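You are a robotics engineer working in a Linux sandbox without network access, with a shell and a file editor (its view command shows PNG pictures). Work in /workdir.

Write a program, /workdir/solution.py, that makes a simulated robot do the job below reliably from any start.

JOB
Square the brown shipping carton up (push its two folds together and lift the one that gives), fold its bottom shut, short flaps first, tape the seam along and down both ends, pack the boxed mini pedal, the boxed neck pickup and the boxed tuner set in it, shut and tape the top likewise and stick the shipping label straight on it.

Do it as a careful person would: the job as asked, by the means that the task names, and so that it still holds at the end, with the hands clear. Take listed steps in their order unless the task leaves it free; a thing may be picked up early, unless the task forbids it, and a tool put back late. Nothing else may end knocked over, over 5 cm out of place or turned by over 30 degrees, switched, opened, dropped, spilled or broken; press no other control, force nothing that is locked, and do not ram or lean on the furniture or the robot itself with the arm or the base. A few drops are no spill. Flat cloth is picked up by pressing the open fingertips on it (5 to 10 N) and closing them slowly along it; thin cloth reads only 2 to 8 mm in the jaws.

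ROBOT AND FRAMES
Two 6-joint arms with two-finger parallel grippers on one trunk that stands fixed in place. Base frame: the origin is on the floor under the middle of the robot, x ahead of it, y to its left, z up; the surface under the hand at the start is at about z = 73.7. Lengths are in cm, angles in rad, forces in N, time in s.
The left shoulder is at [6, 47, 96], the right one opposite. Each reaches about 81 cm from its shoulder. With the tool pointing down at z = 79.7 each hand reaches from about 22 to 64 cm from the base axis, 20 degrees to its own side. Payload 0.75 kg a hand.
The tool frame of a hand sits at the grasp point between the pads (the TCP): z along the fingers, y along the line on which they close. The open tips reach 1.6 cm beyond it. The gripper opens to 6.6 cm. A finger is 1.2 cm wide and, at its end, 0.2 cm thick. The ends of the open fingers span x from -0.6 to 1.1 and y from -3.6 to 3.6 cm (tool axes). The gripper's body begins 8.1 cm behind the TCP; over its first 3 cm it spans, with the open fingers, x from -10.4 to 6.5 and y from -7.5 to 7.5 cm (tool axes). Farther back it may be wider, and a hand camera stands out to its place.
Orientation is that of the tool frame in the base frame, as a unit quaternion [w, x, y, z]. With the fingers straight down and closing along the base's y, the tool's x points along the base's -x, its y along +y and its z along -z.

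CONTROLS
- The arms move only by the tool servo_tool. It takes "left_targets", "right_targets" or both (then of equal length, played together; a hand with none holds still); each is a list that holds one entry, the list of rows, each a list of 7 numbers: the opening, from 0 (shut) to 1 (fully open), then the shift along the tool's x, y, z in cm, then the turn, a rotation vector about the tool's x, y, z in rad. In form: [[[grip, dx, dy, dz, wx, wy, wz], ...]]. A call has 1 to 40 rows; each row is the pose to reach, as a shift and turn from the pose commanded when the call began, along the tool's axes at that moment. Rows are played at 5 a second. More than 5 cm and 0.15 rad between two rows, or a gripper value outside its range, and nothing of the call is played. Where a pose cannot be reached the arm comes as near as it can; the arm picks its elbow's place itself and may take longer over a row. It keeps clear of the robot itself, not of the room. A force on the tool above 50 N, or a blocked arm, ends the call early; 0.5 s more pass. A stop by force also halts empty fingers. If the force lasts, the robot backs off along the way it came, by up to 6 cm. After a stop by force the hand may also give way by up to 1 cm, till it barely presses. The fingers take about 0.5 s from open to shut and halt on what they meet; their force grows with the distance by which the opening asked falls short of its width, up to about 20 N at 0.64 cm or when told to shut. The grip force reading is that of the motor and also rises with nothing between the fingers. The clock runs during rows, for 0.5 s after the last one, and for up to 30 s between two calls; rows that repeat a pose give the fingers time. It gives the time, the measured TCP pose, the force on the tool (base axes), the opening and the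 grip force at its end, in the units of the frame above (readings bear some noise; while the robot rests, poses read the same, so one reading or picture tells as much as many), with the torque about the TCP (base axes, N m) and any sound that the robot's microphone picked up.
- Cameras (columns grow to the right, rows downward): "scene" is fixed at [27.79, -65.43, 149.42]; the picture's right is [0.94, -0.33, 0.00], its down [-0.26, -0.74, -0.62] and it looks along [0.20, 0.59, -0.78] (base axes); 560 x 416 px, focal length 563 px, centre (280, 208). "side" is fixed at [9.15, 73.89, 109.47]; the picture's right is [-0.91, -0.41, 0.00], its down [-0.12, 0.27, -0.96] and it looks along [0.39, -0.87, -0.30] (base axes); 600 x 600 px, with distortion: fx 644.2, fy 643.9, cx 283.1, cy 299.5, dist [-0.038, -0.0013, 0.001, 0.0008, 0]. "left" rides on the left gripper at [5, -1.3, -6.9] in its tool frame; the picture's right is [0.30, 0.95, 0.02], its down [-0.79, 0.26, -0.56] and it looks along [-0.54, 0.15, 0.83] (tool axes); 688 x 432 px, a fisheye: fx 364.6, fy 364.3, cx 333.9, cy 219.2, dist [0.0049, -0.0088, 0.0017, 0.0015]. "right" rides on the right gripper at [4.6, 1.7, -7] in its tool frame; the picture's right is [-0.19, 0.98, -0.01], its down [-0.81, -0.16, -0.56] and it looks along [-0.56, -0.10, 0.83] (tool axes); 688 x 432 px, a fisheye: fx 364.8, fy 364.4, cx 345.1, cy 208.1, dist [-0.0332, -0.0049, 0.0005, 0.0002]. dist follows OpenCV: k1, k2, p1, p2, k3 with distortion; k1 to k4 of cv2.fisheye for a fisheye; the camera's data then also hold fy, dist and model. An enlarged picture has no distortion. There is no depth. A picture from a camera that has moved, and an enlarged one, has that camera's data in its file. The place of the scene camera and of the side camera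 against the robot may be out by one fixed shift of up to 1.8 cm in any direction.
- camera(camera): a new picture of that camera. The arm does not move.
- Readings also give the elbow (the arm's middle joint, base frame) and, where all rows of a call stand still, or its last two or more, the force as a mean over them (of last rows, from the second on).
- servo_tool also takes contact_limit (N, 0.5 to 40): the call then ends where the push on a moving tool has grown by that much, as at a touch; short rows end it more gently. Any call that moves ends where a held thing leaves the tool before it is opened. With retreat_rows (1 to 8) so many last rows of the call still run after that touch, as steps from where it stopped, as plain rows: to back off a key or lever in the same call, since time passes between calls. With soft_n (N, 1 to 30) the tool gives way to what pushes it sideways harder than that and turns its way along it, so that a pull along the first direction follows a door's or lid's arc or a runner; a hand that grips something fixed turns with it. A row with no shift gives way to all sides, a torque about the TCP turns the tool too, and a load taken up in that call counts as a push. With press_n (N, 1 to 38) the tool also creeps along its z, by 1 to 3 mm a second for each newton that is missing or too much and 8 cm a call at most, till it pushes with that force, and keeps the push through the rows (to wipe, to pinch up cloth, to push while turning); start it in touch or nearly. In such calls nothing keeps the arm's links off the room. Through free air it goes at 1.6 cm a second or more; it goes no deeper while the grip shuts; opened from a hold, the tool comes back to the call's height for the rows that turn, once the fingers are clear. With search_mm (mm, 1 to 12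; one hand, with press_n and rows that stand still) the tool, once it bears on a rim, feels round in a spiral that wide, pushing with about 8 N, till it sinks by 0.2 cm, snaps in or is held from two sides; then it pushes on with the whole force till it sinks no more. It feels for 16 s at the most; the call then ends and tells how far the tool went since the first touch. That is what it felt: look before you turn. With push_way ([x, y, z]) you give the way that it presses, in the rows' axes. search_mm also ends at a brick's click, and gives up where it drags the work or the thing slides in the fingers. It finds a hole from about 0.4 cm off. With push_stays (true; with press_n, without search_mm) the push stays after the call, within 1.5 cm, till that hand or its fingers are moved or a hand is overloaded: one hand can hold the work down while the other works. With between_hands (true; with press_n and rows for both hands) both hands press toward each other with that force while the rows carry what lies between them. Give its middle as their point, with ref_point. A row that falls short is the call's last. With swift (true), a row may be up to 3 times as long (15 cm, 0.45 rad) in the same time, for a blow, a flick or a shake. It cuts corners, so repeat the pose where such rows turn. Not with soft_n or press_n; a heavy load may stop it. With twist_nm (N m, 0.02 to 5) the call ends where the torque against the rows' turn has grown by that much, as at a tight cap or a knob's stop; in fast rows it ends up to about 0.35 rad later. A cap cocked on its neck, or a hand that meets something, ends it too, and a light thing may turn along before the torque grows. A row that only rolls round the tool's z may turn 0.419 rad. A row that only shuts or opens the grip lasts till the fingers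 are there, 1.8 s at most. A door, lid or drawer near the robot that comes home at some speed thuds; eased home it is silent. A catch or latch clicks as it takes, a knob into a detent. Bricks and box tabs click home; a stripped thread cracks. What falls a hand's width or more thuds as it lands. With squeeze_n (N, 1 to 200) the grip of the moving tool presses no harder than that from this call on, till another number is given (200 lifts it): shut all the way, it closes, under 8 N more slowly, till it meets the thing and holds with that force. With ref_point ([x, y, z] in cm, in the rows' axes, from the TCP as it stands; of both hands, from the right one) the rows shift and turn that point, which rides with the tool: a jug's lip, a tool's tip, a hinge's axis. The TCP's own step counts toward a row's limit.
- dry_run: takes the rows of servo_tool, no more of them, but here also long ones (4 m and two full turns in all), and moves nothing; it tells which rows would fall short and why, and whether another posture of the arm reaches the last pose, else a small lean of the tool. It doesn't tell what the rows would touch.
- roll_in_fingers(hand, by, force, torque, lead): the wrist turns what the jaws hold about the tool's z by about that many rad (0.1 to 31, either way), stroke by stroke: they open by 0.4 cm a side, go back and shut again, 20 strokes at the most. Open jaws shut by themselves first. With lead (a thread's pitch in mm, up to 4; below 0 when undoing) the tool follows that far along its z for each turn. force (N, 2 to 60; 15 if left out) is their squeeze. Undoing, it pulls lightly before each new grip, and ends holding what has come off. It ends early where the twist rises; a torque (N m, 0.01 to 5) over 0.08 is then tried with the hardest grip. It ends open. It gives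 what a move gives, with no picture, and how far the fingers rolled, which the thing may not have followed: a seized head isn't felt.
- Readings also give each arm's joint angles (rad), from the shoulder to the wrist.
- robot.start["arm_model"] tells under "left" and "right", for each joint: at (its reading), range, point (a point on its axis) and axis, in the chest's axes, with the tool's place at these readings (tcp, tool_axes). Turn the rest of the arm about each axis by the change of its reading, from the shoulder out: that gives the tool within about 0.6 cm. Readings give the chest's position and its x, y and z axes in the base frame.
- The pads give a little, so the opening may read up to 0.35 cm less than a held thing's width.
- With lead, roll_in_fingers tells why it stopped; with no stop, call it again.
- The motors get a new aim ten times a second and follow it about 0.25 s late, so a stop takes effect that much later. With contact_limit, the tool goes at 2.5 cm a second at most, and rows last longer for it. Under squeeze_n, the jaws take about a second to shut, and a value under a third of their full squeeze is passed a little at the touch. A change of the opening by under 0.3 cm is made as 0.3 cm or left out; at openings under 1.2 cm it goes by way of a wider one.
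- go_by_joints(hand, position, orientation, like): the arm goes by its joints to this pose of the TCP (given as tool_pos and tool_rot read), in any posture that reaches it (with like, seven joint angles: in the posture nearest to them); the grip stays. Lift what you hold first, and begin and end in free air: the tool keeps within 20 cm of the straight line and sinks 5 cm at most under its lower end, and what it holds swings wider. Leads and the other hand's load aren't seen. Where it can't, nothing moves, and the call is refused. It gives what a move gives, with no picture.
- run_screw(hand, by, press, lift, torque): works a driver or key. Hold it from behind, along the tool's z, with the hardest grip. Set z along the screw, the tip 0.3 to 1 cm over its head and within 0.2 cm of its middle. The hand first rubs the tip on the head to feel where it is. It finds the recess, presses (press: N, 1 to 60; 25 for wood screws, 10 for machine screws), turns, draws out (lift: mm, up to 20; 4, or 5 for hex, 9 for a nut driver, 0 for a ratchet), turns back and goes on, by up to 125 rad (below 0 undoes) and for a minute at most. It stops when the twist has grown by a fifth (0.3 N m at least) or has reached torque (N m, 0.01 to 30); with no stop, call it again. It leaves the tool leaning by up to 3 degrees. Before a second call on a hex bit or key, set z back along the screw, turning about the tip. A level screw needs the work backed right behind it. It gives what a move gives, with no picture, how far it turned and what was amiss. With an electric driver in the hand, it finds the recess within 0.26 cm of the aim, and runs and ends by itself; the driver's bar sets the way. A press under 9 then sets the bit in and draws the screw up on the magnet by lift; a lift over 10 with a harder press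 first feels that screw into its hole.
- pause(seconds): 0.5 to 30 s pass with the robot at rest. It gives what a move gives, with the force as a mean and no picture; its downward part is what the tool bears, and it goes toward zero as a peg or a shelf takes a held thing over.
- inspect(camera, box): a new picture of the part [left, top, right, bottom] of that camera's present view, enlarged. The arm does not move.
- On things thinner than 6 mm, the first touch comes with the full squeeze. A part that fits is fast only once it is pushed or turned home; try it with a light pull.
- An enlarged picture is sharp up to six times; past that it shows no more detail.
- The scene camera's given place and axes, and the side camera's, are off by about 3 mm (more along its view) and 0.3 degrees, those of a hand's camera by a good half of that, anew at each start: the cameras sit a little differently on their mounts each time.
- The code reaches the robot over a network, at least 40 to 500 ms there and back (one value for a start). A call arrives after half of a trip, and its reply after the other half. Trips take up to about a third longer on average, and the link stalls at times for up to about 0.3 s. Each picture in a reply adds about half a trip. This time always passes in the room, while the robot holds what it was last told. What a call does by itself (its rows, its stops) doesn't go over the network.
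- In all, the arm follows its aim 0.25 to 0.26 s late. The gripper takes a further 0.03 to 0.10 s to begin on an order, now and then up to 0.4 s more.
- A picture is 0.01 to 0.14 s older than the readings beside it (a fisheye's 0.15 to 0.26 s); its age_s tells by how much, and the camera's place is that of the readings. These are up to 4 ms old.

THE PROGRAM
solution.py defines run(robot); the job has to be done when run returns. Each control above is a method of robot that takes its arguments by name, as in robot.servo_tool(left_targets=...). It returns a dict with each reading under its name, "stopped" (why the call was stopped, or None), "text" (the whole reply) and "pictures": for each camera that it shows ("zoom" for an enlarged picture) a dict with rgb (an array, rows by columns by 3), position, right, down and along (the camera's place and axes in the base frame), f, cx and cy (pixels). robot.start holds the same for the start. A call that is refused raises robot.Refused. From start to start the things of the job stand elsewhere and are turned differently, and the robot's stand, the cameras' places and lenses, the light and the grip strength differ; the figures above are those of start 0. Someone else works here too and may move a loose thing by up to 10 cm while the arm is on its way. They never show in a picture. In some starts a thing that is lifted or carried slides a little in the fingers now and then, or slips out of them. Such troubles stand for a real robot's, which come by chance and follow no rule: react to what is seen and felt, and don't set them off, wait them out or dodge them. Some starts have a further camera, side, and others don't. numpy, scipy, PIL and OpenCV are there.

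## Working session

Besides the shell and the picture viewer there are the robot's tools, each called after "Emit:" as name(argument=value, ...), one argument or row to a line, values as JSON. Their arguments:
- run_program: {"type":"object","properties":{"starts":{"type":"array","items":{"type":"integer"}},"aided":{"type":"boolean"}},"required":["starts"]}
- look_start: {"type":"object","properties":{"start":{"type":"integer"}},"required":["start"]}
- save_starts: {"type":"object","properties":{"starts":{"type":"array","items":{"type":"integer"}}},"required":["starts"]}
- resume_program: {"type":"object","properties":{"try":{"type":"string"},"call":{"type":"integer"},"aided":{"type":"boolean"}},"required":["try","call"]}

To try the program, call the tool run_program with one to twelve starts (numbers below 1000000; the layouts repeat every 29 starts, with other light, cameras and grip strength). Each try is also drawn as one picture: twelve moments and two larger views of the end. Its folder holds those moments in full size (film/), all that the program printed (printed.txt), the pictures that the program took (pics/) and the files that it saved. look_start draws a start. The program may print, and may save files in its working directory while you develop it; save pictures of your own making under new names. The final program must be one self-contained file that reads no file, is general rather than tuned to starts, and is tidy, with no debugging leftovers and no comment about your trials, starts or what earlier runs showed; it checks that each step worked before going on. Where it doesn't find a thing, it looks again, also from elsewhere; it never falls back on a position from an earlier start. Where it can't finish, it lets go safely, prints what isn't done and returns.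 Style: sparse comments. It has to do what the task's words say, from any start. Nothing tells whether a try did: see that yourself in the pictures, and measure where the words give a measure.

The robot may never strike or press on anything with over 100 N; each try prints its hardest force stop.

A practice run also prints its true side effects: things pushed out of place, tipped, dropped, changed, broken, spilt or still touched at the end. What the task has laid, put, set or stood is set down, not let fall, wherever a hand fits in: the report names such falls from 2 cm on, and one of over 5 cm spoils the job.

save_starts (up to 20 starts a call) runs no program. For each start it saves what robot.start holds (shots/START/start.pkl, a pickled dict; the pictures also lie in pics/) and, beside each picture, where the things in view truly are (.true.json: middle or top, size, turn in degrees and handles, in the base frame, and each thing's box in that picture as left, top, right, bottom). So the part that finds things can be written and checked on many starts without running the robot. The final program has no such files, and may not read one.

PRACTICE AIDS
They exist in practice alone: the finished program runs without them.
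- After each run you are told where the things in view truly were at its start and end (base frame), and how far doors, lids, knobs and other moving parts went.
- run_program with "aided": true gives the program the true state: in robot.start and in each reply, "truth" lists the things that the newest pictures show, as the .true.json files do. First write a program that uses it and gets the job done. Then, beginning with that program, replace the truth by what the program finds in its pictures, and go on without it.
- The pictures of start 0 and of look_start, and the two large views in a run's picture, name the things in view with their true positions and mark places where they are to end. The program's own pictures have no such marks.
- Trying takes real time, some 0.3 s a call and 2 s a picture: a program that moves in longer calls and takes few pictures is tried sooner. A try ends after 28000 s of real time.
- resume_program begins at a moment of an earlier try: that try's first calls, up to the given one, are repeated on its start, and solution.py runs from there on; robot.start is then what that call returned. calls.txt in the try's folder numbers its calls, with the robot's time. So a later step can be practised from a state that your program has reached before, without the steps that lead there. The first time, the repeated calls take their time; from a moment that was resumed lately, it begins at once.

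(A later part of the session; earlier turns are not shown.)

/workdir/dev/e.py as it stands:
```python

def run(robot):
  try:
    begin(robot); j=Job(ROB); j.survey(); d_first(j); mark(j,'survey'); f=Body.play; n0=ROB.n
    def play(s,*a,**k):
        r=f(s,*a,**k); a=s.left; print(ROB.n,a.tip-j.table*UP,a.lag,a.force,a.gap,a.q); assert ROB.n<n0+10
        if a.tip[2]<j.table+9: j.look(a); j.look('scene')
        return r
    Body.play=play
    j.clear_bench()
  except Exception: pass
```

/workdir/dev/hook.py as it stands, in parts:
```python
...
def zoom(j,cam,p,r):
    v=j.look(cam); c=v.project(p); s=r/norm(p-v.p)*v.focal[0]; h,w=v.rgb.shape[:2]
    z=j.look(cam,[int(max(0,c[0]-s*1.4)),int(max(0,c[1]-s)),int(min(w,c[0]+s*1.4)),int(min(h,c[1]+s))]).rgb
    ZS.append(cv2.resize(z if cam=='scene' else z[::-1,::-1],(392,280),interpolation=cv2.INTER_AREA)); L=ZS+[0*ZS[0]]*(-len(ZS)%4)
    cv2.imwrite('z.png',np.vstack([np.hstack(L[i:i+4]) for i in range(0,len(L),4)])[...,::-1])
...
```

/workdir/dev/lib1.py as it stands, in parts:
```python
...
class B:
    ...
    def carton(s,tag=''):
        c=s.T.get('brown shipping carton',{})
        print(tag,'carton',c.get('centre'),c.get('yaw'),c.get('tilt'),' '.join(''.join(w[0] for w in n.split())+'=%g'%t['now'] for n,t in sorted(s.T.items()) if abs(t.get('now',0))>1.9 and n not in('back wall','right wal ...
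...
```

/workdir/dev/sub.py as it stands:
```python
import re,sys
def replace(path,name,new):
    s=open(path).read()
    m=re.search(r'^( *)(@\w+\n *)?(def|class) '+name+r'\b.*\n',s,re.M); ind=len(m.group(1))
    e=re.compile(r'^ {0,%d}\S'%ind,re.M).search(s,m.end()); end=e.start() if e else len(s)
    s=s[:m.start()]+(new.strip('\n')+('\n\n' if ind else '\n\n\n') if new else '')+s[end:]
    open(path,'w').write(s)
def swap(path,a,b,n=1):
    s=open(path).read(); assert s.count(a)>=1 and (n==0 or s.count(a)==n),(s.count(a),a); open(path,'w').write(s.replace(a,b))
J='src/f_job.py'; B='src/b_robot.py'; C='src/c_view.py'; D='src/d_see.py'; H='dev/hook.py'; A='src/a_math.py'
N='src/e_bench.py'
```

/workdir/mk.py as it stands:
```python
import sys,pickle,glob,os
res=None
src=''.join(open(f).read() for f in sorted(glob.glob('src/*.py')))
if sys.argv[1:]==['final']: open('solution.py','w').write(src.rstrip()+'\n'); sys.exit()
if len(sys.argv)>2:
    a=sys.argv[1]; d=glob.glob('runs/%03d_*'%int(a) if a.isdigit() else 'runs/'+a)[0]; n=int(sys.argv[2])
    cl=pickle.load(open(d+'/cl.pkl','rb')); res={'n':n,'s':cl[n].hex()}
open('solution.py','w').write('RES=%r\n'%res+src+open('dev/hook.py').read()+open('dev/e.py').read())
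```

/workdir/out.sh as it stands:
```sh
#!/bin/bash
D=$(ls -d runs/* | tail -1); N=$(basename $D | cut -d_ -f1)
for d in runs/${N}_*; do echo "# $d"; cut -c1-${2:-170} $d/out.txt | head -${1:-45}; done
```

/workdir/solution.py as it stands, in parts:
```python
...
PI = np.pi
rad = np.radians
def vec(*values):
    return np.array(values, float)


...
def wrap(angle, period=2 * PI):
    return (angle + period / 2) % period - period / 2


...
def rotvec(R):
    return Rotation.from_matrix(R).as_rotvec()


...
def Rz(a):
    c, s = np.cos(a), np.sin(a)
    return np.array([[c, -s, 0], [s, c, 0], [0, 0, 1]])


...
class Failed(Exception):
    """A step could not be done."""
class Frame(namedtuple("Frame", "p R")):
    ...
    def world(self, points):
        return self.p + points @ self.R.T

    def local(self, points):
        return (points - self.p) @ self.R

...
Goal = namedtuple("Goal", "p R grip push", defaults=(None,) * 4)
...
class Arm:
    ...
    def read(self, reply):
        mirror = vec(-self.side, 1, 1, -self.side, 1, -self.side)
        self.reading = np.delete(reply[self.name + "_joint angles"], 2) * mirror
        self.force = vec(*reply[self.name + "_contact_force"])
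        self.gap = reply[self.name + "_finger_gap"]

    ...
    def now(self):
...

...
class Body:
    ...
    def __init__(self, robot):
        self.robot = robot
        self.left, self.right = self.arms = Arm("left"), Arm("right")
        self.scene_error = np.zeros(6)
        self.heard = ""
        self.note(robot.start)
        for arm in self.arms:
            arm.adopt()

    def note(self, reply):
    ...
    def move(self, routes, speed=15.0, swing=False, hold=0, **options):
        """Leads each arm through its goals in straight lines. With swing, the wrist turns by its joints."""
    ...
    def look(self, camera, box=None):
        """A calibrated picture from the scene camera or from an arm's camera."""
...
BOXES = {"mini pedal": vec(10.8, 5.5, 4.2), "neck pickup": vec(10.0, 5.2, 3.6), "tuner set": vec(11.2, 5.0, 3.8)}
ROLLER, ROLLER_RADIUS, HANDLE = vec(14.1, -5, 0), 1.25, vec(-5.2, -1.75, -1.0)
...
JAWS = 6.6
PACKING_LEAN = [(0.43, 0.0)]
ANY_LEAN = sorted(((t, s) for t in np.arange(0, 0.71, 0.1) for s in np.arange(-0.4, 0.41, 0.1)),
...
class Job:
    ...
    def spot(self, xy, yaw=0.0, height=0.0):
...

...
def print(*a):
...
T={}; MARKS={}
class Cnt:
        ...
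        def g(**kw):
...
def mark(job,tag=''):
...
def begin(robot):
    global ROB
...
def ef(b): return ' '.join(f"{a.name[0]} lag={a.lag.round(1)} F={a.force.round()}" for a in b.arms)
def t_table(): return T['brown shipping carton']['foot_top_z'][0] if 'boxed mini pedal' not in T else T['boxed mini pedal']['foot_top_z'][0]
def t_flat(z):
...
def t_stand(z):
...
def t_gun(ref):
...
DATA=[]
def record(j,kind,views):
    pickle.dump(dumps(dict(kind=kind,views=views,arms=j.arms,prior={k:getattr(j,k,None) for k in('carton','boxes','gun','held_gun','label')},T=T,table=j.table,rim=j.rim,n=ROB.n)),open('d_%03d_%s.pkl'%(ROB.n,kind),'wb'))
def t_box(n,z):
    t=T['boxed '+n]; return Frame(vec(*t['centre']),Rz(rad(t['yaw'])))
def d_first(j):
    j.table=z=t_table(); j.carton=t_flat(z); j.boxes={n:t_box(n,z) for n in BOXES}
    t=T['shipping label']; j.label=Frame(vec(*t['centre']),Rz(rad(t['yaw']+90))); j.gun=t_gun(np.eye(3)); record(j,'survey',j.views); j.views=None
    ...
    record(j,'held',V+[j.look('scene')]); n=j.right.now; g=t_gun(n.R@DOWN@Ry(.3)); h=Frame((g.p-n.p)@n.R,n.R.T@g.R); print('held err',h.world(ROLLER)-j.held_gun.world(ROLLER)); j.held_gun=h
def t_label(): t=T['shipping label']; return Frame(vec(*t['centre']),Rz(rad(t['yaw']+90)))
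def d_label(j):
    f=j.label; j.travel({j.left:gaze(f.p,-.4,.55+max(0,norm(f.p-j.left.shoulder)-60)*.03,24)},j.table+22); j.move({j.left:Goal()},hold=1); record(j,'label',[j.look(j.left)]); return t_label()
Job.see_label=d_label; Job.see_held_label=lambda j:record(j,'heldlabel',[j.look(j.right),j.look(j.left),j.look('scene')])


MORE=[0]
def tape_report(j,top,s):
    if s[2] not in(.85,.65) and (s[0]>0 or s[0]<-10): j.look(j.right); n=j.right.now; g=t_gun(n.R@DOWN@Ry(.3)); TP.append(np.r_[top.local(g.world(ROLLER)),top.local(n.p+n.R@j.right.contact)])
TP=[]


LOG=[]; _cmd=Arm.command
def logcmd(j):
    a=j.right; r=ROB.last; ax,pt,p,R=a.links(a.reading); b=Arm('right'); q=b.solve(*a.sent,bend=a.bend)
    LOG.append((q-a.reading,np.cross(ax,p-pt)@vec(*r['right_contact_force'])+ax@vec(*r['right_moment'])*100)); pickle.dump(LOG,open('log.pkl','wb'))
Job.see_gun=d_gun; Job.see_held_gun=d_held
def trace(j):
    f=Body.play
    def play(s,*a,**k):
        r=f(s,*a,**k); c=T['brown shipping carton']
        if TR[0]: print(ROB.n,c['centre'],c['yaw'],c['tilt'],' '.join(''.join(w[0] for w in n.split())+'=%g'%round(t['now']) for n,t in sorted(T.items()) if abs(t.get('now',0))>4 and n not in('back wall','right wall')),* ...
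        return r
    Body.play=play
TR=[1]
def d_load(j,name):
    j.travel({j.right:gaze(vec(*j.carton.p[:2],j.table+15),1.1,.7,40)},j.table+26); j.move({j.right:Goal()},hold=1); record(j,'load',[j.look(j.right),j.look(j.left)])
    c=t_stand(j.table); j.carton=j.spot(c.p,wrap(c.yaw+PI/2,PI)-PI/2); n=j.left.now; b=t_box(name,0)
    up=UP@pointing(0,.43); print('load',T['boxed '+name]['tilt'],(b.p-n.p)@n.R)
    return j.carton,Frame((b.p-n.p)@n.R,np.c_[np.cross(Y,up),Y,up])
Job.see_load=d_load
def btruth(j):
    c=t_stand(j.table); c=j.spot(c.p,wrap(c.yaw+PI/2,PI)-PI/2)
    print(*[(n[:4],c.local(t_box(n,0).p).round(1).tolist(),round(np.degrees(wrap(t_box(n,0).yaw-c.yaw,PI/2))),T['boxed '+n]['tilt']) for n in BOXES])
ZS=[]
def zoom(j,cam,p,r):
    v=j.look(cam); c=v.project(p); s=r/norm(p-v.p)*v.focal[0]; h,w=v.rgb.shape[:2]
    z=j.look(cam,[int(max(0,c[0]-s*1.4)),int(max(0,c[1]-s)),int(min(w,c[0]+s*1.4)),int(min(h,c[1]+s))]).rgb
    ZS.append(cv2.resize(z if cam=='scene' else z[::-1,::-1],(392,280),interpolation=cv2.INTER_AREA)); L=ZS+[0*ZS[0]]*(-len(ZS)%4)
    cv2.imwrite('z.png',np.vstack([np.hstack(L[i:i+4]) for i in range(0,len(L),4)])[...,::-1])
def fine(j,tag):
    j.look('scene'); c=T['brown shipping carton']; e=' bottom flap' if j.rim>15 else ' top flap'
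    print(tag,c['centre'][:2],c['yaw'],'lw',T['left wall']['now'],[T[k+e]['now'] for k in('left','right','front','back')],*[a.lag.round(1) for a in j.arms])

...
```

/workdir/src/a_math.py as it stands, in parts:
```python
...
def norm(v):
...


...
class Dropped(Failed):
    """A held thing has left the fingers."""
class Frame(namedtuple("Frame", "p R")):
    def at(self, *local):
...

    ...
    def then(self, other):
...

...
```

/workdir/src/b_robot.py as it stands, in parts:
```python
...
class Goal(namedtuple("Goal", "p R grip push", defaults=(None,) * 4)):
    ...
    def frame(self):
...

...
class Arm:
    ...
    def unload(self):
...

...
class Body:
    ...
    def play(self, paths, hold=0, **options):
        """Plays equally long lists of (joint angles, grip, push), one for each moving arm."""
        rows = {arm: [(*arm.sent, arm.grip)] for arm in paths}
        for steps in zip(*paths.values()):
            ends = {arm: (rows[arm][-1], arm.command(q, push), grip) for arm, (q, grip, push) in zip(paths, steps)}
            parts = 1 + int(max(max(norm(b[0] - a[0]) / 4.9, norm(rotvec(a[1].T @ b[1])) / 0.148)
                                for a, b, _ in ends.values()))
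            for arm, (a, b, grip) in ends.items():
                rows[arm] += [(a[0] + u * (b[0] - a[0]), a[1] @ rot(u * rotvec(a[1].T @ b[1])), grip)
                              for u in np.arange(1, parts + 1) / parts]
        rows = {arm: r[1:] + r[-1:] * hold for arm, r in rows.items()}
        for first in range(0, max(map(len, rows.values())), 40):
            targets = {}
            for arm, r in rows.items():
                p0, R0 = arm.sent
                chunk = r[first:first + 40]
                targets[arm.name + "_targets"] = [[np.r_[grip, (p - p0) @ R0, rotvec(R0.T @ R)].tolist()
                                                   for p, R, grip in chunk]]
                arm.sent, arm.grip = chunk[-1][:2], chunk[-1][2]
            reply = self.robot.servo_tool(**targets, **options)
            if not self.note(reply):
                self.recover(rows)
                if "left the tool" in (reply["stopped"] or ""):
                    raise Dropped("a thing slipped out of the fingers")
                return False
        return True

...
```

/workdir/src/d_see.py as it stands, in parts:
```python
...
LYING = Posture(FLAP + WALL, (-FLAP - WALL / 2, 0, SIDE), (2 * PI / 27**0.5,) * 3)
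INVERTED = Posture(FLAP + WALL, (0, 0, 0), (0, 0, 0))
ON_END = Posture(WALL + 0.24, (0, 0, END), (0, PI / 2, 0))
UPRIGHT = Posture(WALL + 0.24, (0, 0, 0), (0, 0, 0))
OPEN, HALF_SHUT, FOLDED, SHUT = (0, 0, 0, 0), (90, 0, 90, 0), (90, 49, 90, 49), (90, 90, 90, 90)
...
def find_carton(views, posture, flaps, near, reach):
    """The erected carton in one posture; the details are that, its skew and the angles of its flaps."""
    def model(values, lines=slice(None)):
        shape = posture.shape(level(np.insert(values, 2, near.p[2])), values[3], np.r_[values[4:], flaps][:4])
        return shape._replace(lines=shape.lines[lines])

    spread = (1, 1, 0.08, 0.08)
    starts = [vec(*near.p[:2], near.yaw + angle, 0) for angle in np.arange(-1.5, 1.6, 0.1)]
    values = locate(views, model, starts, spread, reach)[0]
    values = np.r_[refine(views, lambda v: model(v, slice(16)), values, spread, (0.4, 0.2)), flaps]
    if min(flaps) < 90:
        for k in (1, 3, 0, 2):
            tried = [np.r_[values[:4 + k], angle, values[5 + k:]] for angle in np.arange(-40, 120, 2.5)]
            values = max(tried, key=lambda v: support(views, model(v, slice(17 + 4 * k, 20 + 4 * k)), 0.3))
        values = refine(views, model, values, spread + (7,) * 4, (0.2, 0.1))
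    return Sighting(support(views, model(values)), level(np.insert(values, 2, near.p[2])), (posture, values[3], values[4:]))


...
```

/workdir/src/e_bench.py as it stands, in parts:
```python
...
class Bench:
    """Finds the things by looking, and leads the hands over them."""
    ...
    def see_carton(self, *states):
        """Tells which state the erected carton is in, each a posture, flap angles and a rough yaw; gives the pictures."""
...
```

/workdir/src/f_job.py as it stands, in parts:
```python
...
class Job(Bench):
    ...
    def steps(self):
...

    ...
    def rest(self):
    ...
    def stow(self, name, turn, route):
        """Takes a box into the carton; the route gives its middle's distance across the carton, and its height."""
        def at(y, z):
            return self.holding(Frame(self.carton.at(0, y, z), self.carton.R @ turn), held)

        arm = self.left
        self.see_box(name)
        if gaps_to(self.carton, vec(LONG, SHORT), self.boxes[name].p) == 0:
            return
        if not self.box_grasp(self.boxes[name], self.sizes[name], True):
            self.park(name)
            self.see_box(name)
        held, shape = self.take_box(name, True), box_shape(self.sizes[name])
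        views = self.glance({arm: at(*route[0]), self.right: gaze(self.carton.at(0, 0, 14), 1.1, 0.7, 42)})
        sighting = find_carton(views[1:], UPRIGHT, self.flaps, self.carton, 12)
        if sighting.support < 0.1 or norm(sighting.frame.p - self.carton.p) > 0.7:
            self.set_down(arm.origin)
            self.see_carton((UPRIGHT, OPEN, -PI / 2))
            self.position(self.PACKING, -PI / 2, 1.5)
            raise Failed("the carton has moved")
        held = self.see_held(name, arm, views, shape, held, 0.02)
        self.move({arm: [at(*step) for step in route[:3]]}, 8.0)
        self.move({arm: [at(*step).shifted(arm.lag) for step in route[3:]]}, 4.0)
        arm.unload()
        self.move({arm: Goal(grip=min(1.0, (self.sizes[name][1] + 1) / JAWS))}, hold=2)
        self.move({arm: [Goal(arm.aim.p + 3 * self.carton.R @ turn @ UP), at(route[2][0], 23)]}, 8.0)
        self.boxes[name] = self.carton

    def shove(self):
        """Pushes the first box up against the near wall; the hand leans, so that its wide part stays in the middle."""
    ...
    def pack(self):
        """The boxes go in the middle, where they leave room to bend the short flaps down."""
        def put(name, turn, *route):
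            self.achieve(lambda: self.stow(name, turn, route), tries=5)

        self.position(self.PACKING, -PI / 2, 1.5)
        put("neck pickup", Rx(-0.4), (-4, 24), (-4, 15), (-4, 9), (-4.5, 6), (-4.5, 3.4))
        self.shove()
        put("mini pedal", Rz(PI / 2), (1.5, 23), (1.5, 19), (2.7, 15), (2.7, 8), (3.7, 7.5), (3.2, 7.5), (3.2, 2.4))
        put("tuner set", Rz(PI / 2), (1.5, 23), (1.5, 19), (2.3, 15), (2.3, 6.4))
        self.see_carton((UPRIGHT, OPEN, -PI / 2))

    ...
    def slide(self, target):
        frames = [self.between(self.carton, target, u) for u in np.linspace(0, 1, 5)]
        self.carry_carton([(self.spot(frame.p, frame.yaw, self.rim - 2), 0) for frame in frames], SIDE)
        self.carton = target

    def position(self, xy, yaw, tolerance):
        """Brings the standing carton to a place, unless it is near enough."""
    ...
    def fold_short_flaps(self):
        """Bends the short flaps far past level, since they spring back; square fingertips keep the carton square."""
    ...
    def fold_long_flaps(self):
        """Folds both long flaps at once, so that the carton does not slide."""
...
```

```bash
cd /workdir && python3 - <<'E'
exec(open('dev/sub.py').read())
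swap(J,"PACKING_LEAN = [(0.43, 0.0)]","PACKING_TILT = 0.43")
swap(B,'''                    raise Dropped("a thing slipped out of the fingers")''','''                    for arm in self.arms:
                        arm.unload()
                    raise Failed("a thing slipped out of the fingers")''')
replace(A,'Dropped','')
s=open(H).read()
keep=s[:s.index('def d_first')]
keep=keep.replace("prior={k:getattr(j,k,None) for k in('carton','boxes','gun','held_gun','label')},T=T,table=j.table,rim=j.rim,","prior={k:getattr(j,k,None) for k in('carton','boxes','gun','held_gun','label','posture','flaps')},T=T,table=j.table,")
keep=keep.replace("def record(j,kind,views):\n","def record(j,kind,views):\n    views=[copy(v) for v in views]\n    for v in views: v.maps={}\n")
zs=s[s.index('def btruth'):s.index('def fine')]
tr=s[s.index('def trace'):s.index('def d_load')]
open(H,'w').write(keep+zs+tr+'''
def t_label(): t=T['shipping label']; return Frame(vec(*t['centre']),Rz(rad(t['yaw']+90)))
LAST=[]; SUP=[]
def after(cls,name):
    def deco(g):
        f=getattr(cls,name)
        def w(s,*a,**k):
            r=f(s,*a,**k)
            try: g(s,r,*a)
            except KeyError: pass
            return r
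        w.__name__=name; setattr(cls,name,w)
    return deco
def spy(name):
    f=globals()[name]
    def w(*a,**k):
        r=f(*a,**k); SUP.append(round(float(getattr(r,'support',r)),2)); return r
    globals()[name]=w
for _k in('find','find_carton','find_held','calibrate'): spy(_k)
def sup(n=2): r=sorted(SUP)[::-1][:n]; SUP.clear(); return r
def err(f,t,per=PI): return '%s %.1f'%((f.p-t.p).round(1),np.degrees(wrap(f.yaw-t.yaw,per)))
@after(Body,'look')
def _(s,r,*a): LAST.append(r); del LAST[:-18]
@after(Bench,'take_stock')
def _(j,r,V):
    record(j,'survey',V); print('stock',r,SUP[0],SUP[-1]); sup()
    if r: print('  edge',j.edge.p.round(),round(j.edge.yaw,2)); print('  table',round(j.table-t_table(),2),err(j.carton,t_flat(j.table)),*[err(j.boxes[n],t_box(n,0)) for n in BOXES])
@after(Bench,'see_box')
def _(j,r,n): print(' see',ROB.n,n,sup(),j.boxes[n].p.round(),round(j.boxes[n].yaw,1),T and err(j.boxes[n],t_box(n,0)))
@after(Bench,'see_gun')
def _(j,r): print(' see gun',ROB.n,sup(),T and err(j.gun,t_gun(np.eye(3))))
@after(Bench,'see_label')
def _(j,r): print(' see label',ROB.n,sup(),T and err(j.label,t_label()))
@after(Bench,'see_flat')
def _(j,r): print(' see flat',ROB.n,sup(),r.p.round(),T and err(r,t_flat(j.table)))
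@after(Bench,'confirm')
def _(j,r,w,a,h,s,f): print(' confirm',sup(),err(r,f))
@after(Bench,'see_held')
def _(j,r,w,a,V,s,h,p):
    print(' held',sup(),(r.p-h.p).round(1),rotvec(r.R@h.R.T))
    if 'gun' in w: print('   roller err',t_gun(a.now.R@r.R).local(a.now.frame.then(r).world(ROLLER))-ROLLER)
@after(Bench,'see_carton')
def _(j,V,*a):
    k={LYING:'lying',INVERTED:'inv',ON_END:'end',UPRIGHT:'up'}[j.posture]; e=' bottom flap' if k=='inv' else ' top flap'
    if len(a)==1 and a[0][1] is SHUT: record(j,'shut',V)
    print(' see',k,ROB.n,sup(),j.carton.p[:2].round(1),round(j.carton.yaw,2),np.round(j.flaps),round(np.degrees(j.skew),1),T and ([round(T[q+e]['now']) for q in('left','back','right','front')],err(j.carton,(t_flat if k=='lying' else t_stand)(j.table))))
@after(Job,'taped')
def _(j,r): print(' taped',r,sup())
@after(Job,'pack')
def _(j,r): btruth(j)
_wd=Job.withdraw
def withdraw(j): record(j,'fail',LAST[-4:]); print('   at',ROB.n,sup(3),ef(j.body),[a.gap for a in j.arms]); FAILS.append(1); assert len(FAILS)<=MAXFAIL; _wd(j)
Job.withdraw=withdraw; FAILS=[]; MAXFAIL=5
TP=[]; PEEK=[0]
def tape_report(j,top,s):
    h=j.body.heard; j.body.heard=''; n=j.right.now; t=''
    if PEEK[0] and T and s[2] not in(.85,.65) and (s[0]>0 or s[0]<-10): j.look(j.right); t='/%.1f'%top.local(t_gun(n.R@j.held_gun.R).world(ROLLER))[1]
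    TP.append('%.1f'%top.local(n.frame.world(j.right.contact))[1]+t+'r'*('rip' in h)+'S'*('snap' in h))
@after(Job,'tape')
def _(j,r): print(' tape',*TP); TP.clear()
Job.see_held_label=lambda j:(j.move({j.right:Goal()},hold=1),record(j,'heldlabel',[j.look(j.right),j.look(j.left),j.look('scene')]))
def go(robot,last=99):
  try:
    j=begin(robot) or Job(ROB); k0=getattr(j,'k',0)
    for k,(name,f) in list(enumerate(j.steps()))[k0:last+1]: f(); j.k=k+1; mark(j,name)
    if last>9:
        j.see_carton((UPRIGHT,SHUT,j.TAPING_YAW)); j.rest()
        if T: c=t_stand(j.table); c=j.spot(c.p,wrap(c.yaw,PI)); l=t_label(); print('label',c.local(l.p),round(np.degrees(l.yaw-c.yaw),1))
  except Exception: print(traceback.format_exc()[-420:]); record(j,'fail',LAST[-4:])
''')
open('dev/e.py','w').write('PEEK[0]=1\nrun=go\n')
E
python3 mk.py && python3 -m pyflakes solution.py 2>&1 | head
```

```text
python3.13: No module named pyflakes
```

Emit:
run_program(
  starts=[9],
  aided=true,
)

```text
start 9: the program ran to its end; ended at 986 s after 415 calls; force stops 0; side effects: none; picture: runs/083_start9/film.png
truly, at the start (base frame, cm): brown shipping carton middle [43.3, -12.0, 74.6], turned -93.0 degrees; boxed mini pedal middle [49.6, 19.8, 76.5], turned -105.0 degrees; brown shipping carton inside top [38.9, -11.8, 83.3], turned -93.0 degrees; boxed neck pickup middle [33.3, 21.6, 76.2], turned 2.0 degrees; boxed tuner set middle [33.4, 6.3, 76.3], turned -88.0 degrees; shipping label middle [61.5, 11.6, 81.9], turned -93.0 degrees; brown shipping carton left bottom flap middle [34.5, -8.1, 75.3], turned to 0.0 degrees (shut 90.0, open 0.0); brown shipping carton front bottom flap middle [33.9, -11.6, 74.6], turned to 0.0 degrees (shut 90.0, open 0.0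); brown shipping carton left wall middle [43.5, -8.5, 75.3], turned to 2.0 degrees (shut 90.0, open 0.0); brown shipping carton back bottom flap middle [33.1, -28.6, 75.6], turned to 0.0 degrees (shut 90.0, open 0.0); brown shipping carton left top flap middle [52.5, -9.0, 75.3], turned to 0.0 degrees (shut 90.0, open 0.0); brown shipping carton back wall middle [42.5, -29.0, 75.6], turned to 178.0 degrees (shut 90.0, open 0.0); brown shipping carton front top flap middle [52.7, -12.5, 74.6], turned to 0.0 degrees (shut 90.0, open 0.0); brown shipping carton right bottom flap middle [33.3, -32.1, 74.9], turned to -0.0 degrees (shut 90.0, open 0.0); brown shipping carton right wall middle [42.3, -32.5, 74.9], turned to 2.0 degrees (shut 90.0, open 0.0); patch lead middle [42.8, 55.9, 74.8]
truly, at the end (base frame, cm): brown shipping carton middle [37.3, -15.5, 79.7], turned 154.0 degrees; boxed mini pedal middle [42.2, -4.9, 76.9], turned 64.0 degrees; brown shipping carton inside top [41.1, -7.7, 75.2], turned 154.0 degrees; boxed neck pickup middle [38.4, -12.5, 76.9], turned 159.0 degrees; boxed tuner set middle [42.0, -5.9, 80.9], turned 64.0 degrees; shipping label middle [61.5, 11.6, 81.9], turned -93.0 degrees; brown shipping carton back top flap middle [43.6, -1.0, 88.8], turned to 20.7 degrees (shut 90.0, open 0.0); brown shipping carton front top flap middle [38.8, -12.5, 87.5], turned to 51.0 degrees (shut 90.0, open 0.0); brown shipping carton back wall middle [44.3, 0.4, 79.7], turned to 92.2 degrees (shut 90.0, open 0.0); brown shipping carton front bottom flap middle [39.2, -11.6, 74.6], turned to 90.0 degrees (shut 90.0, open 0.0); brown shipping carton left top flap middle [47.8, -11.1, 84.4], turned to 89.5 degrees (shut 90.0, open 0.0); brown shipping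 carton right top flap middle [33.8, -4.0, 84.5], turned to 88.4 degrees (shut 90.0, open 0.0); brown shipping carton back bottom flap middle [42.4, -3.5, 74.6], turned to 90.0 degrees (shut 90.0, open 0.0); brown shipping carton right wall middle [29.8, -2.3, 79.7], turned to 87.8 degrees (shut 90.0, open 0.0); brown shipping carton left wall middle [51.8, -12.8, 79.7], turned to 87.8 degrees (shut 90.0, open 0.0); brown shipping carton left bottom flap middle [47.8, -11.1, 75.0], turned to 89.7 degrees (shut 90.0, open 0.0)
truly, parts that move: brown shipping carton left bottom flap turns from 90 (shut) to 0 (open) degrees: 0 at the start, 0 to 149.1 on the way, 89.7 at the end; brown shipping carton front bottom flap turns from 90 (shut) to 0 (open) degrees: 0 at the start, -0.6 to 90.3 on the way, 90 at the end; brown shipping carton left wall turns from 90 (shut) to 0 (open) degrees: 2 at the start, 2 to 135 on the way, 87.8 at the end; brown shipping carton back bottom flap turns from 90 (shut) to 0 (open) degrees: 0 at the start, 0 to 90.3 on the way, 90 at the end; brown shipping carton left top flap turns from 90 (shut) to 0 (open) degrees: 0 at the start, 0 to 150.7 on the way, 89.5 at the end; brown shipping carton back wall turns from 90 (shut) to 0 (open) degrees: 178 at the start, 45 to 178 on the way, 92.2 at the end; brown shipping carton front top flap turns from 90 (shut) to 0 (open) degrees: 0 at the start, -0.7 to 90 on the way, 51 at the end; brown shipping carton right bottom flap turns from 90 (shut) to 0 (open) degrees: -0 at the start, -0 to 149.1 on the way, 89.7 at the end
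```

```bash
cd /workdir && ./out.sh 90 220
```

```text
# runs/083_start9
stock True 0.8 0.48
  edge [24. -2. 74.] -0.05
  table 0.03 [ 0.  -0.3  0.2] 0.6 [ 0.  -0.1  0.1] -0.6 [ 0.1 -0.1 -0. ] 0.1 [ 0.1 -0.1 -0. ] -0.1
== mark finding the things 27 t 33.9
 see 29 tuner set [0.32, 0.28] [34.  6. 76.] -1.5 [ 0.2 -0.1 -0.3] 0.3
 confirm [0.54] [-0.   0.1  0.1] -0.1
 held [0.7] [-0.   0.1  0.2] [-0.   -0.02 -0.01]
== mark making room 41 t 91.0
 see flat 45 [0.29] [ 44. -12.  74.] [ 0.3 -0.3  0. ] 0.1
 see flat 51 [0.27] [ 41. -12.  74.] [ 0.1 -0.1  0. ] 0.0
 see lying 81 [0.27] [ 37.6 -18.1] 0.0 [-1. -2.  1. -2.] -0.3 ([0, 0, 0, 0], '[-0.1 -0.3  0. ] 0.1')
 see inv 93 [0.21, 0.12] [40.9 -6.3] -1.55 [ 3. -2. -0.  0.] 1.6 ([0, 0, 0, 0], '[-0.1 -0.2  0. ] 0.0')
== mark squaring the carton up 93 t 203.8
 see inv 105 [0.25] [40.8 -6.5] -1.56 [89. -3. 87.  2.] 0.3 ([89, 0, 88, 0], '[-0.2 -0.2  0. ] -0.7')
 see inv 117 [0.24] [41.4 -6.4] -0.44 [89. -4. 86.  1.] 2.0 ([88, 0, 88, -1], '[ 0.  -0.1  0. ] -0.0')
 see inv 129 [0.25] [41.4 -6.5] -0.44 [88. 47. 87. 50.] 2.5 ([89, 49, 89, 51], '[ 0.  -0.1  0. ] 0.1')
== mark folding the bottom shut 129 t 300.1
 see gun 131 [0.4, 0.39] [ 0.3 -0.2  0.1] 0.7
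 confirm [0.32] [ 0.1  0.1 -0. ] 0.2
 held [0.43] [ 0.2 -0.2  0.7] [ 0.01  0.08 -0.01]
   roller err [-0.11  0.19  0.25]
  ! 185 ['heard: snap']
 tape -0.0/-0.1 0.0/0.2 0.3/0.7r 0.4/0.6r 0.2/0.8r 1.3/1.8r -0.5/0.3r -0.9/-0.3r -0.2r -0.3r -0.0 -0.0 -0.1/-0.6r -0.1/-0.6r -0.2/-0.6 0.1/-0.2 -0.1/-0.3r -0.1/-0.3r -0.0/-0.1 0.1S 0.1/0.0 0.0 0.0/-0.4
 see inv 206 [0.21] [41.5 -6.3] -0.44 [90. 90. 90. 90.] 1.9 ([90, 90, 90, 90], '[-0.  -0.1  0. ] 0.2')
 taped True [0.59]
== mark taping the bottom 206 t 447.5
 see end 218 [0.2, 0.12] [33.8 -5.8] -0.0 [80.  5. -1. -2.] -0.6 ([0, 1, 0, 1], '[-5.1  0.2  0. ] 90.0')
 see up 230 [0.21, 0.14] [39.7 -6.3] -0.02 [1. 3. 1. 1.] -2.2 ([1, 1, 0, 1], '[ 0.  -0.1  0. ] -0.1')
== mark turning the carton over 230 t 514.3
 see up 242 [0.21] [38. -3.] -1.56 [ 2.  1. -1.  1.] -2.4 ([1, 1, 0, 0], '[-0.  -0.1  0. ] -0.1')
 see 244 neck pickup [0.49, 0.2] [33. 22. 76.] 0.0 [ 0.2 -0.1 -0.4] 0.3
 confirm [0.59] [-0.3 -0.   0.1] -0.3
  STOP 250 7 (left hand): the held thing left the tool; the commanded pose is now
Setback: a thing slipped out of the fingers
   at 252 [] l lag=[0. 0. 0.] F=[ 2. -1. -3.] r lag=[-0.  0.  0.] F=[2. 0. 2.] [0.0, 6.6]
 see 255 neck pickup [0.49, 0.17] [34. 22. 76.] 0.0 [ 0.1  0.  -0. ] 0.1
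 confirm [0.6] [-0.3 -0.1 -0.2] -0.3
 held [0.65] [0.  0.  0.1] [0.   0.01 0.  ]
 held [0.59, 0.21] [ 0.   0.1 -0.1] [ 0.   -0.01 -0.  ]
 see 276 mini pedal [0.38, 0.21] [50. 20. 76.] 1.3 [ 0.  -0.1 -0.2] -0.1
 confirm [0.58] [ 0.  -0.1  0.2] -0.2
 held [0.65] [-0.1  0.1 -0. ] [ 0.   -0.01  0.  ]
 see up 299 [0.21, 0.19] [37.6 -2.9] -1.55 [ 1. -1. -0.  0.] -1.9 ([1, -1, 0, -1], '[ 0.  -0.1  0. ] 0.2')
Setback: the carton has moved
   at 299 [] l lag=[-0.1  0.1  0.1] F=[ 8. -4.  5.] r lag=[ 0.1 -0.  -0. ] F=[8. 2. 7.] [6.6, 6.6]
 see 302 mini pedal [0.34, 0.19] [50. 20. 76.] 1.3 [ 0.1 -0.1 -0.1] 0.3
 confirm [0.49] [ 0.2 -0.5 -0.6] 0.2
 held [0.64] [ 0.2  0.  -0.1] [ 0. -0.  0.]
 held [0.53, 0.21] [-0.   0.  -0.1] [ 0. -0.  0.]
 see 319 tuner set [0.47, 0.21] [54. 30. 76.] -0.5 [ 0.1 -0.1 -0.1] -0.4
 confirm [0.58] [0.1 0.1 0.1] 0.1
 held [0.68] [-0.1  0.1 -0.1] [ 0.   -0.02  0.  ]
 held [0.54, 0.21] [-0.1 -0.  -0.1] [-0. -0.  0.]
 see up 340 [0.21] [37.8 -3. ] -1.54 [ 2. -1. -1.  0.] -2.0 ([1, -1, 0, -1], '[ 0.1 -0.2  0. ] 0.4')
('mini', [0.2, 3.0, 2.5], 0, 0) ('neck', [0.1, -5.5, 2.6], 5, 0) ('tune', [0.3, 2.0, 6.5], 0, 0)
== mark packing the three boxes 340 t 759.5
 see up 352 [0.29] [37.8 -3. ] -1.56 [90. -1. 89.  1.] -2.4 ([90, -1, 88, -1], '[-0.  -0.1  0. ] 0.2')
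 see up 364 [0.27] [41.8 -6.4] -0.48 [91. -0. 87.  1.] -2.2 ([90, -1, 88, 0], '[ 0.1 -0.   0. ] 0.1')
 see up 376 [0.31] [40.9 -7.6] -0.45 [88. 21. 87. 51.] -2.4 ([90, 21, 88, 51], '[ 0.1 -0.1  0. ] -0.1')
  CLIP 376 right 0.7 [0.43 0.68 2.49 2.44 1.47 3.13]
  CLIP 378 right 2.7 [ 0.49  0.68  2.41  2.51  1.41 -3.11]
  ! 380 ['right hand out of reach, approached as far as the arm can: row 12 (row 12: joint 6 at its end (1 is at the shoulder); short by 0.1 cm and 0.07 rad)']
Setback: the hands did not hold the carton
   at 382 [] l lag=[0. 0. 0.] F=[-6.  4.  0.] r lag=[-0.  0. -0.] F=[-1. -1.  1.] [4.59, 4.59]
  ! 384 ['right hand out of reach, approached as far as the arm can: row 20 (row 20: joint 6 at its end (1 is at the shoulder); short by 0.2 cm and 0.07 rad)']
  ! 387 ['right hand out of reach, approached as far as the arm can: row 17 (row 17: joint 6 at its end (1 is at the shoulder); short by 0.2 cm and 0.07 rad)']
Setback: an arm was held up on its way
   at 389 [] l lag=[0. 0. 0.] F=[ 3. -2. -2.] r lag=[-0.  -0.  -0.1] F=[ 2. -0.  2.] [4.59, 4.59]
  CLIP 389 right 0.4 [0.29 0.38 2.67 2.3  1.38 3.11]
  CLIP 390 right 2.4 [ 0.29  0.25  2.68  2.28  1.3  -3.1 ]
  ! 392 ['right hand out of reach, approached as far as the arm can: row 7 (row 7: joint 6 at its end (1 is at the shoulder); short by 0.1 cm and 0.07 rad)']
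  CLIP 394 right 0.9 [0.29 0.26 2.68 2.28 1.32 3.14]
 see up 402 [0.35] [40.9 -7.6] -0.45 [88. 21. 86. 51.] -2.2 ([90, 21, 88, 51], '[ 0.1 -0.1  0. ] -0.2')
  CLIP 402 right 0.7 [0.43 0.68 2.49 2.45 1.47 3.13]
  CLIP 404 right 2.7 [ 0.5   0.68  2.42  2.51  1.41 -3.11]
  ! 406 ['right hand out of reach, approached as far as the arm can: row 13 (row 13: joint 6 at its end (1 is at the shoulder); short by 0.1 cm and 0.07 rad)']
Setback: the hands did not hold the carton
   at 408 [] l lag=[ 0. -0.  0.] F=[ 2. -0. -2.] r lag=[-0.  0. -0.] F=[-1. -1.  1.] [4.59, 4.59]
  ! 410 ['right hand out of reach, approached as far as the arm can: row 20 (row 20: joint 6 at its end (1 is at the shoulder); short by 0.1 cm and 0.07 rad)']
  ! 413 ['right hand out of reach, approached as far as the arm can: row 17 (row 17: joint 6 at its end (1 is at the shoulder); short by 0.1 cm and 0.07 rad)']
Setback: an arm was held up on its way
   at 415 [] l lag=[ 0.  -0.   0.1] F=[-2.  0. -2.] r lag=[-0.1  0.   0. ] F=[-1. -1.  4.] [4.59, 4.59]
  self.withdraw()
    ~~~~~~~~~~~~~^^
  File "solution.py", line 1789, in withdraw
    def withdraw(j): record(j,'fail',LAST[-4:]); print('   at',ROB.n,sup(3),ef(j.body),[a.gap for a in j.arms]); FAILS.append(1); assert len(FAILS)<=MAXFAIL; _wd(j)
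                                                                                                                                         ^^^^^^^^^^^^^^^^^^^
AssertionError
```

```bash
cd /workdir && python3 - <<'E'
exec(open('dev/sub.py').read())
swap(J,"norm(sighting.frame.p - self.carton.p) > 0.7","norm(sighting.frame.p - self.carton.p) > 1.5")
swap(J,'''        self.shove()
''','''        self.shove()
        self.see_carton((UPRIGHT, OPEN, -PI / 2))
''')
swap(J,"self.rim - 2), 0) for frame in frames]","self.rim - 2.2), 0.5) for frame in frames]")
swap(D,"slice(17 + 4 * k, 20 + 4 * k)), 0.3))","slice(17 + 4 * k, 20 + 4 * k)), 0.3)\n                         - abs(v[4 + k] - flaps[k]) / 1000)")
open('dev/e.py','w').write('''
def run(robot):
    j=begin(robot); j.fold_short_flaps(); j.see_carton((UPRIGHT,HALF_SHUT,-PI/2)); j.position(j.HOME,j.TAPING_YAW,1.5); mark(j)
    f=Bench.follow
    def follow(s,steps,speed,**k):
        for i,st in enumerate(steps):
            f(s,[st],speed,**(k if i==len(steps)-1 else {})); zoom(j,'scene',j.carton.at(0,0,12),14); print(j.carton.local(t_stand(j.table).p),T['back top flap']['now'],T['front top flap']['now'],[j.carton.local(a.tip).round(1) for a in j.arms],ef(j.body))
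    Bench.follow=follow; j.fold_long_flaps()
''')
E
python3 mk.py 83 340; sed -n '364,372p' runs/083_start9/calls.txt | cut -c1-200
```

```text
364 824.5 s camera
365 832.6 s servo_tool
366 835.1 s servo_tool
367 841.5 s servo_tool
368 843.1 s servo_tool
369 845.1 s servo_tool
370 846.5 s servo_tool
371 853.1 s servo_tool
372 853.4 s camera
```

Emit:
resume_program(
  try="083_start9",
  call=340,
  aided=true,
)

```text
start 9: the program ran to its end; ended at 858 s after 58 calls; force stops 0; side effects: none; picture: runs/084_start9/film.png
truly, at the start (base frame, cm): brown shipping carton middle [43.3, -12.0, 74.6], turned -93.0 degrees; boxed mini pedal middle [49.6, 19.8, 76.5], turned -105.0 degrees; brown shipping carton inside top [38.9, -11.8, 83.3], turned -93.0 degrees; boxed neck pickup middle [33.3, 21.6, 76.2], turned 2.0 degrees; boxed tuner set middle [33.4, 6.3, 76.3], turned -88.0 degrees; shipping label middle [61.5, 11.6, 81.9], turned -93.0 degrees; brown shipping carton left bottom flap middle [34.5, -8.1, 75.3], turned to 0.0 degrees (shut 90.0, open 0.0); brown shipping carton front bottom flap middle [33.9, -11.6, 74.6], turned to 0.0 degrees (shut 90.0, open 0.0); brown shipping carton left wall middle [43.5, -8.5, 75.3], turned to 2.0 degrees (shut 90.0, open 0.0); brown shipping carton back bottom flap middle [33.1, -28.6, 75.6], turned to 0.0 degrees (shut 90.0, open 0.0); brown shipping carton left top flap middle [52.5, -9.0, 75.3], turned to 0.0 degrees (shut 90.0, open 0.0); brown shipping carton back wall middle [42.5, -29.0, 75.6], turned to 178.0 degrees (shut 90.0, open 0.0); brown shipping carton front top flap middle [52.7, -12.5, 74.6], turned to 0.0 degrees (shut 90.0, open 0.0); brown shipping carton right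 bottom flap middle [33.3, -32.1, 74.9], turned to -0.0 degrees (shut 90.0, open 0.0); brown shipping carton right wall middle [42.3, -32.5, 74.9], turned to 2.0 degrees (shut 90.0, open 0.0); patch lead middle [42.8, 55.9, 74.8]
truly, at the end (base frame, cm): brown shipping carton middle [37.6, -14.7, 79.7], turned 155.0 degrees; boxed mini pedal middle [42.3, -4.1, 76.9], turned 65.0 degrees; brown shipping carton inside top [41.3, -6.9, 75.2], turned 155.0 degrees; boxed neck pickup middle [38.6, -11.7, 76.9], turned 159.0 degrees; boxed tuner set middle [42.1, -5.1, 80.9], turned 65.0 degrees; shipping label middle [61.5, 11.6, 81.9], turned -93.0 degrees; brown shipping carton back top flap middle [43.4, -0.8, 88.4], turned to 32.0 degrees (shut 90.0, open 0.0); brown shipping carton front top flap middle [39.0, -11.7, 87.4], turned to 51.3 degrees (shut 90.0, open 0.0); brown shipping carton back wall middle [44.4, 1.3, 79.7], turned to 92.2 degrees (shut 90.0, open 0.0); brown shipping carton left top flap middle [48.0, -10.2, 84.4], turned to 89.5 degrees (shut 90.0, open 0.0); brown shipping carton right top flap middle [33.9, -3.2, 84.5], turned to 88.6 degrees (shut 90.0, open 0.0); brown shipping carton front bottom flap middle [39.4, -10.8, 74.6], turned to 90.0 degrees (shut 90.0, open 0.0); brown shipping carton back bottom flap middle [42.5, -2.6, 74.6], turned to 90.0 degrees (shut 90.0, open 0.0); label feeder middle [64.1, 11.5, 78.2], turned -93.0 degrees; brown shipping carton right wall middle [29.9, -1.5, 79.7], turned to 87.8 degrees (shut 90.0, open 0.0); brown shipping carton left wall middle [52.0, -11.9, 79.7], turned to 87.8 degrees (shut 90.0, open 0.0)
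truly, parts that move: brown shipping carton left bottom flap turns from 90 (shut) to 0 (open) degrees: 0 at the start, 0 to 149.1 on the way, 89.7 at the end; brown shipping carton front bottom flap turns from 90 (shut) to 0 (open) degrees: 0 at the start, -0.6 to 90.3 on the way, 90 at the end; brown shipping carton left wall turns from 90 (shut) to 0 (open) degrees: 2 at the start, 2 to 135 on the way, 87.8 at the end; brown shipping carton back bottom flap turns from 90 (shut) to 0 (open) degrees: 0 at the start, 0 to 90.3 on the way, 90 at the end; brown shipping carton left top flap turns from 90 (shut) to 0 (open) degrees: 0 at the start, 0 to 150.8 on the way, 89.5 at the end; brown shipping carton back wall turns from 90 (shut) to 0 (open) degrees: 178 at the start, 45 to 178 on the way, 92.2 at the end; brown shipping carton front top flap turns from 90 (shut) to 0 (open) degrees: 0 at the start, -0.7 to 89.6 on the way, 51.3 at the end; brown shipping carton right bottom flap turns from 90 (shut) to 0 (open) degrees: -0 at the start, -0 to 149.1 on the way, 89.8 at the end
```

```bash
cd /workdir && ./out.sh 90 220; cp $(ls -d runs/* | tail -1)/z.png m.png
```

```text
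# runs/084_start9
 see up 352 [0.29] [37.8 -3. ] -1.56 [91. -1. 89.  1.] -2.2 ([90, -1, 89, -1], '[-0.  -0.1  0. ] 0.0')
 see up 364 [0.27] [41.6 -6.3] -0.47 [91. -1. 87.  1.] -2.3 ([90, -1, 88, 0], '[0.2 0.  0. ] 0.2')
== mark  364 t 820.6
[-0.13 -0.08  0.  ] -0.7 0.4 [array([-0.1,  9.1, 16.6]), array([ 0.1, -9.3, 16.3])] l lag=[ 0.1  0.  -0.2] F=[-15.  10.   1.] r lag=[-0.   0.1  0. ] F=[-6. -6.  1.]
[-0.13 -0.08  0.  ] 9.8 12.0 [array([ 0.2,  7.8, 16.4]), array([ 0. , -7.8, 15.9])] l lag=[-0.3 -0.1 -0.1] F=[-12.  13.   3.] r lag=[0.  0.1 0.3] F=[ -9. -11.   3.]
[-0.13 -0.08  0.  ] 13.5 27.6 [array([ 0.8,  7.6, 15.7]), array([ 0.2, -6.3, 15.5])] l lag=[-1.3 -1.   0.1] F=[-12.  16.   4.] r lag=[-0.1  0.3  0.2] F=[-10. -12.   5.]
[-0.13 -0.08  0.  ] 16.2 43.4 [array([ 1.2,  7.6, 15.1]), array([ 0.2, -5.2, 14.8])] l lag=[-2.2 -1.8 -0. ] F=[-2. 12.  4.] r lag=[-0.1  0.3  0.3] F=[-11. -12.   6.]
[-0.13 -0.08  0.  ] 21.5 62.8 [array([ 1.6,  7.5, 14.1]), array([ 0.2, -4.1, 13.5])] l lag=[-3.  -2.5 -0.1] F=[-9. 18.  6.] r lag=[-0.   0.3  0.4] F=[ -9. -11.   8.]
[-0.11 -0.12  0.  ] 27.1 76.8 [array([ 2. ,  7.3, 13.7]), array([ 0.1, -3.1, 12.6])] l lag=[-3.6 -2.9 -1. ] F=[-3. 17. 11.] r lag=[-0.1  0.1  0.1] F=[-6. -5.  9.]
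[-0.11 -0.12  0.  ] 59.7 89.6 [array([ 1.9,  6.1, 12.8]), array([ 0. , -2.6, 11.5])] l lag=[-3.2 -2.2 -1.3] F=[-1. 10. 11.] r lag=[-0.1 -0.1 -0. ] F=[-5. -6.  7.]
[-0.26 -0.37  0.  ] 47.4 71.1 [array([ 1.4,  6. , 13.3]), array([-0.1, -3.3, 13.1])] l lag=[-2.3 -1.8 -0.1] F=[17. -5. -2.] r lag=[ 0.  -0.1  0. ] F=[ 6.  5. -6.]
[-0.37 -0.59  0.  ] 36.4 53.6 [array([ 0.6,  5.7, 14.4]), array([-0.1, -4.5, 14.7])] l lag=[-1.  -0.8  0.4] F=[ 19. -10.  -5.] r lag=[ 0.  -0.1  0.1] F=[ 8.  6. -7.]
[-0.37 -0.59  0.  ] 32.0 51.3 [array([-0.1,  6.7, 15.6]), array([-0. , -6.7, 16. ])] l lag=[ 0.1 -0.   0.4] F=[ 20. -12.  -5.] r lag=[-0.  -0.   0.1] F=[ 8.  6. -6.]
[-0.37 -0.59  0.  ] 32.0 51.3 [array([ 0. , 13.3, 16.1]), array([ -0. , -13.1,  16.2])] l lag=[-0.1 -0.1  0.3] F=[19. -8. -6.] r lag=[-0.  -0.   0.1] F=[ 8.  4. -6.]
```

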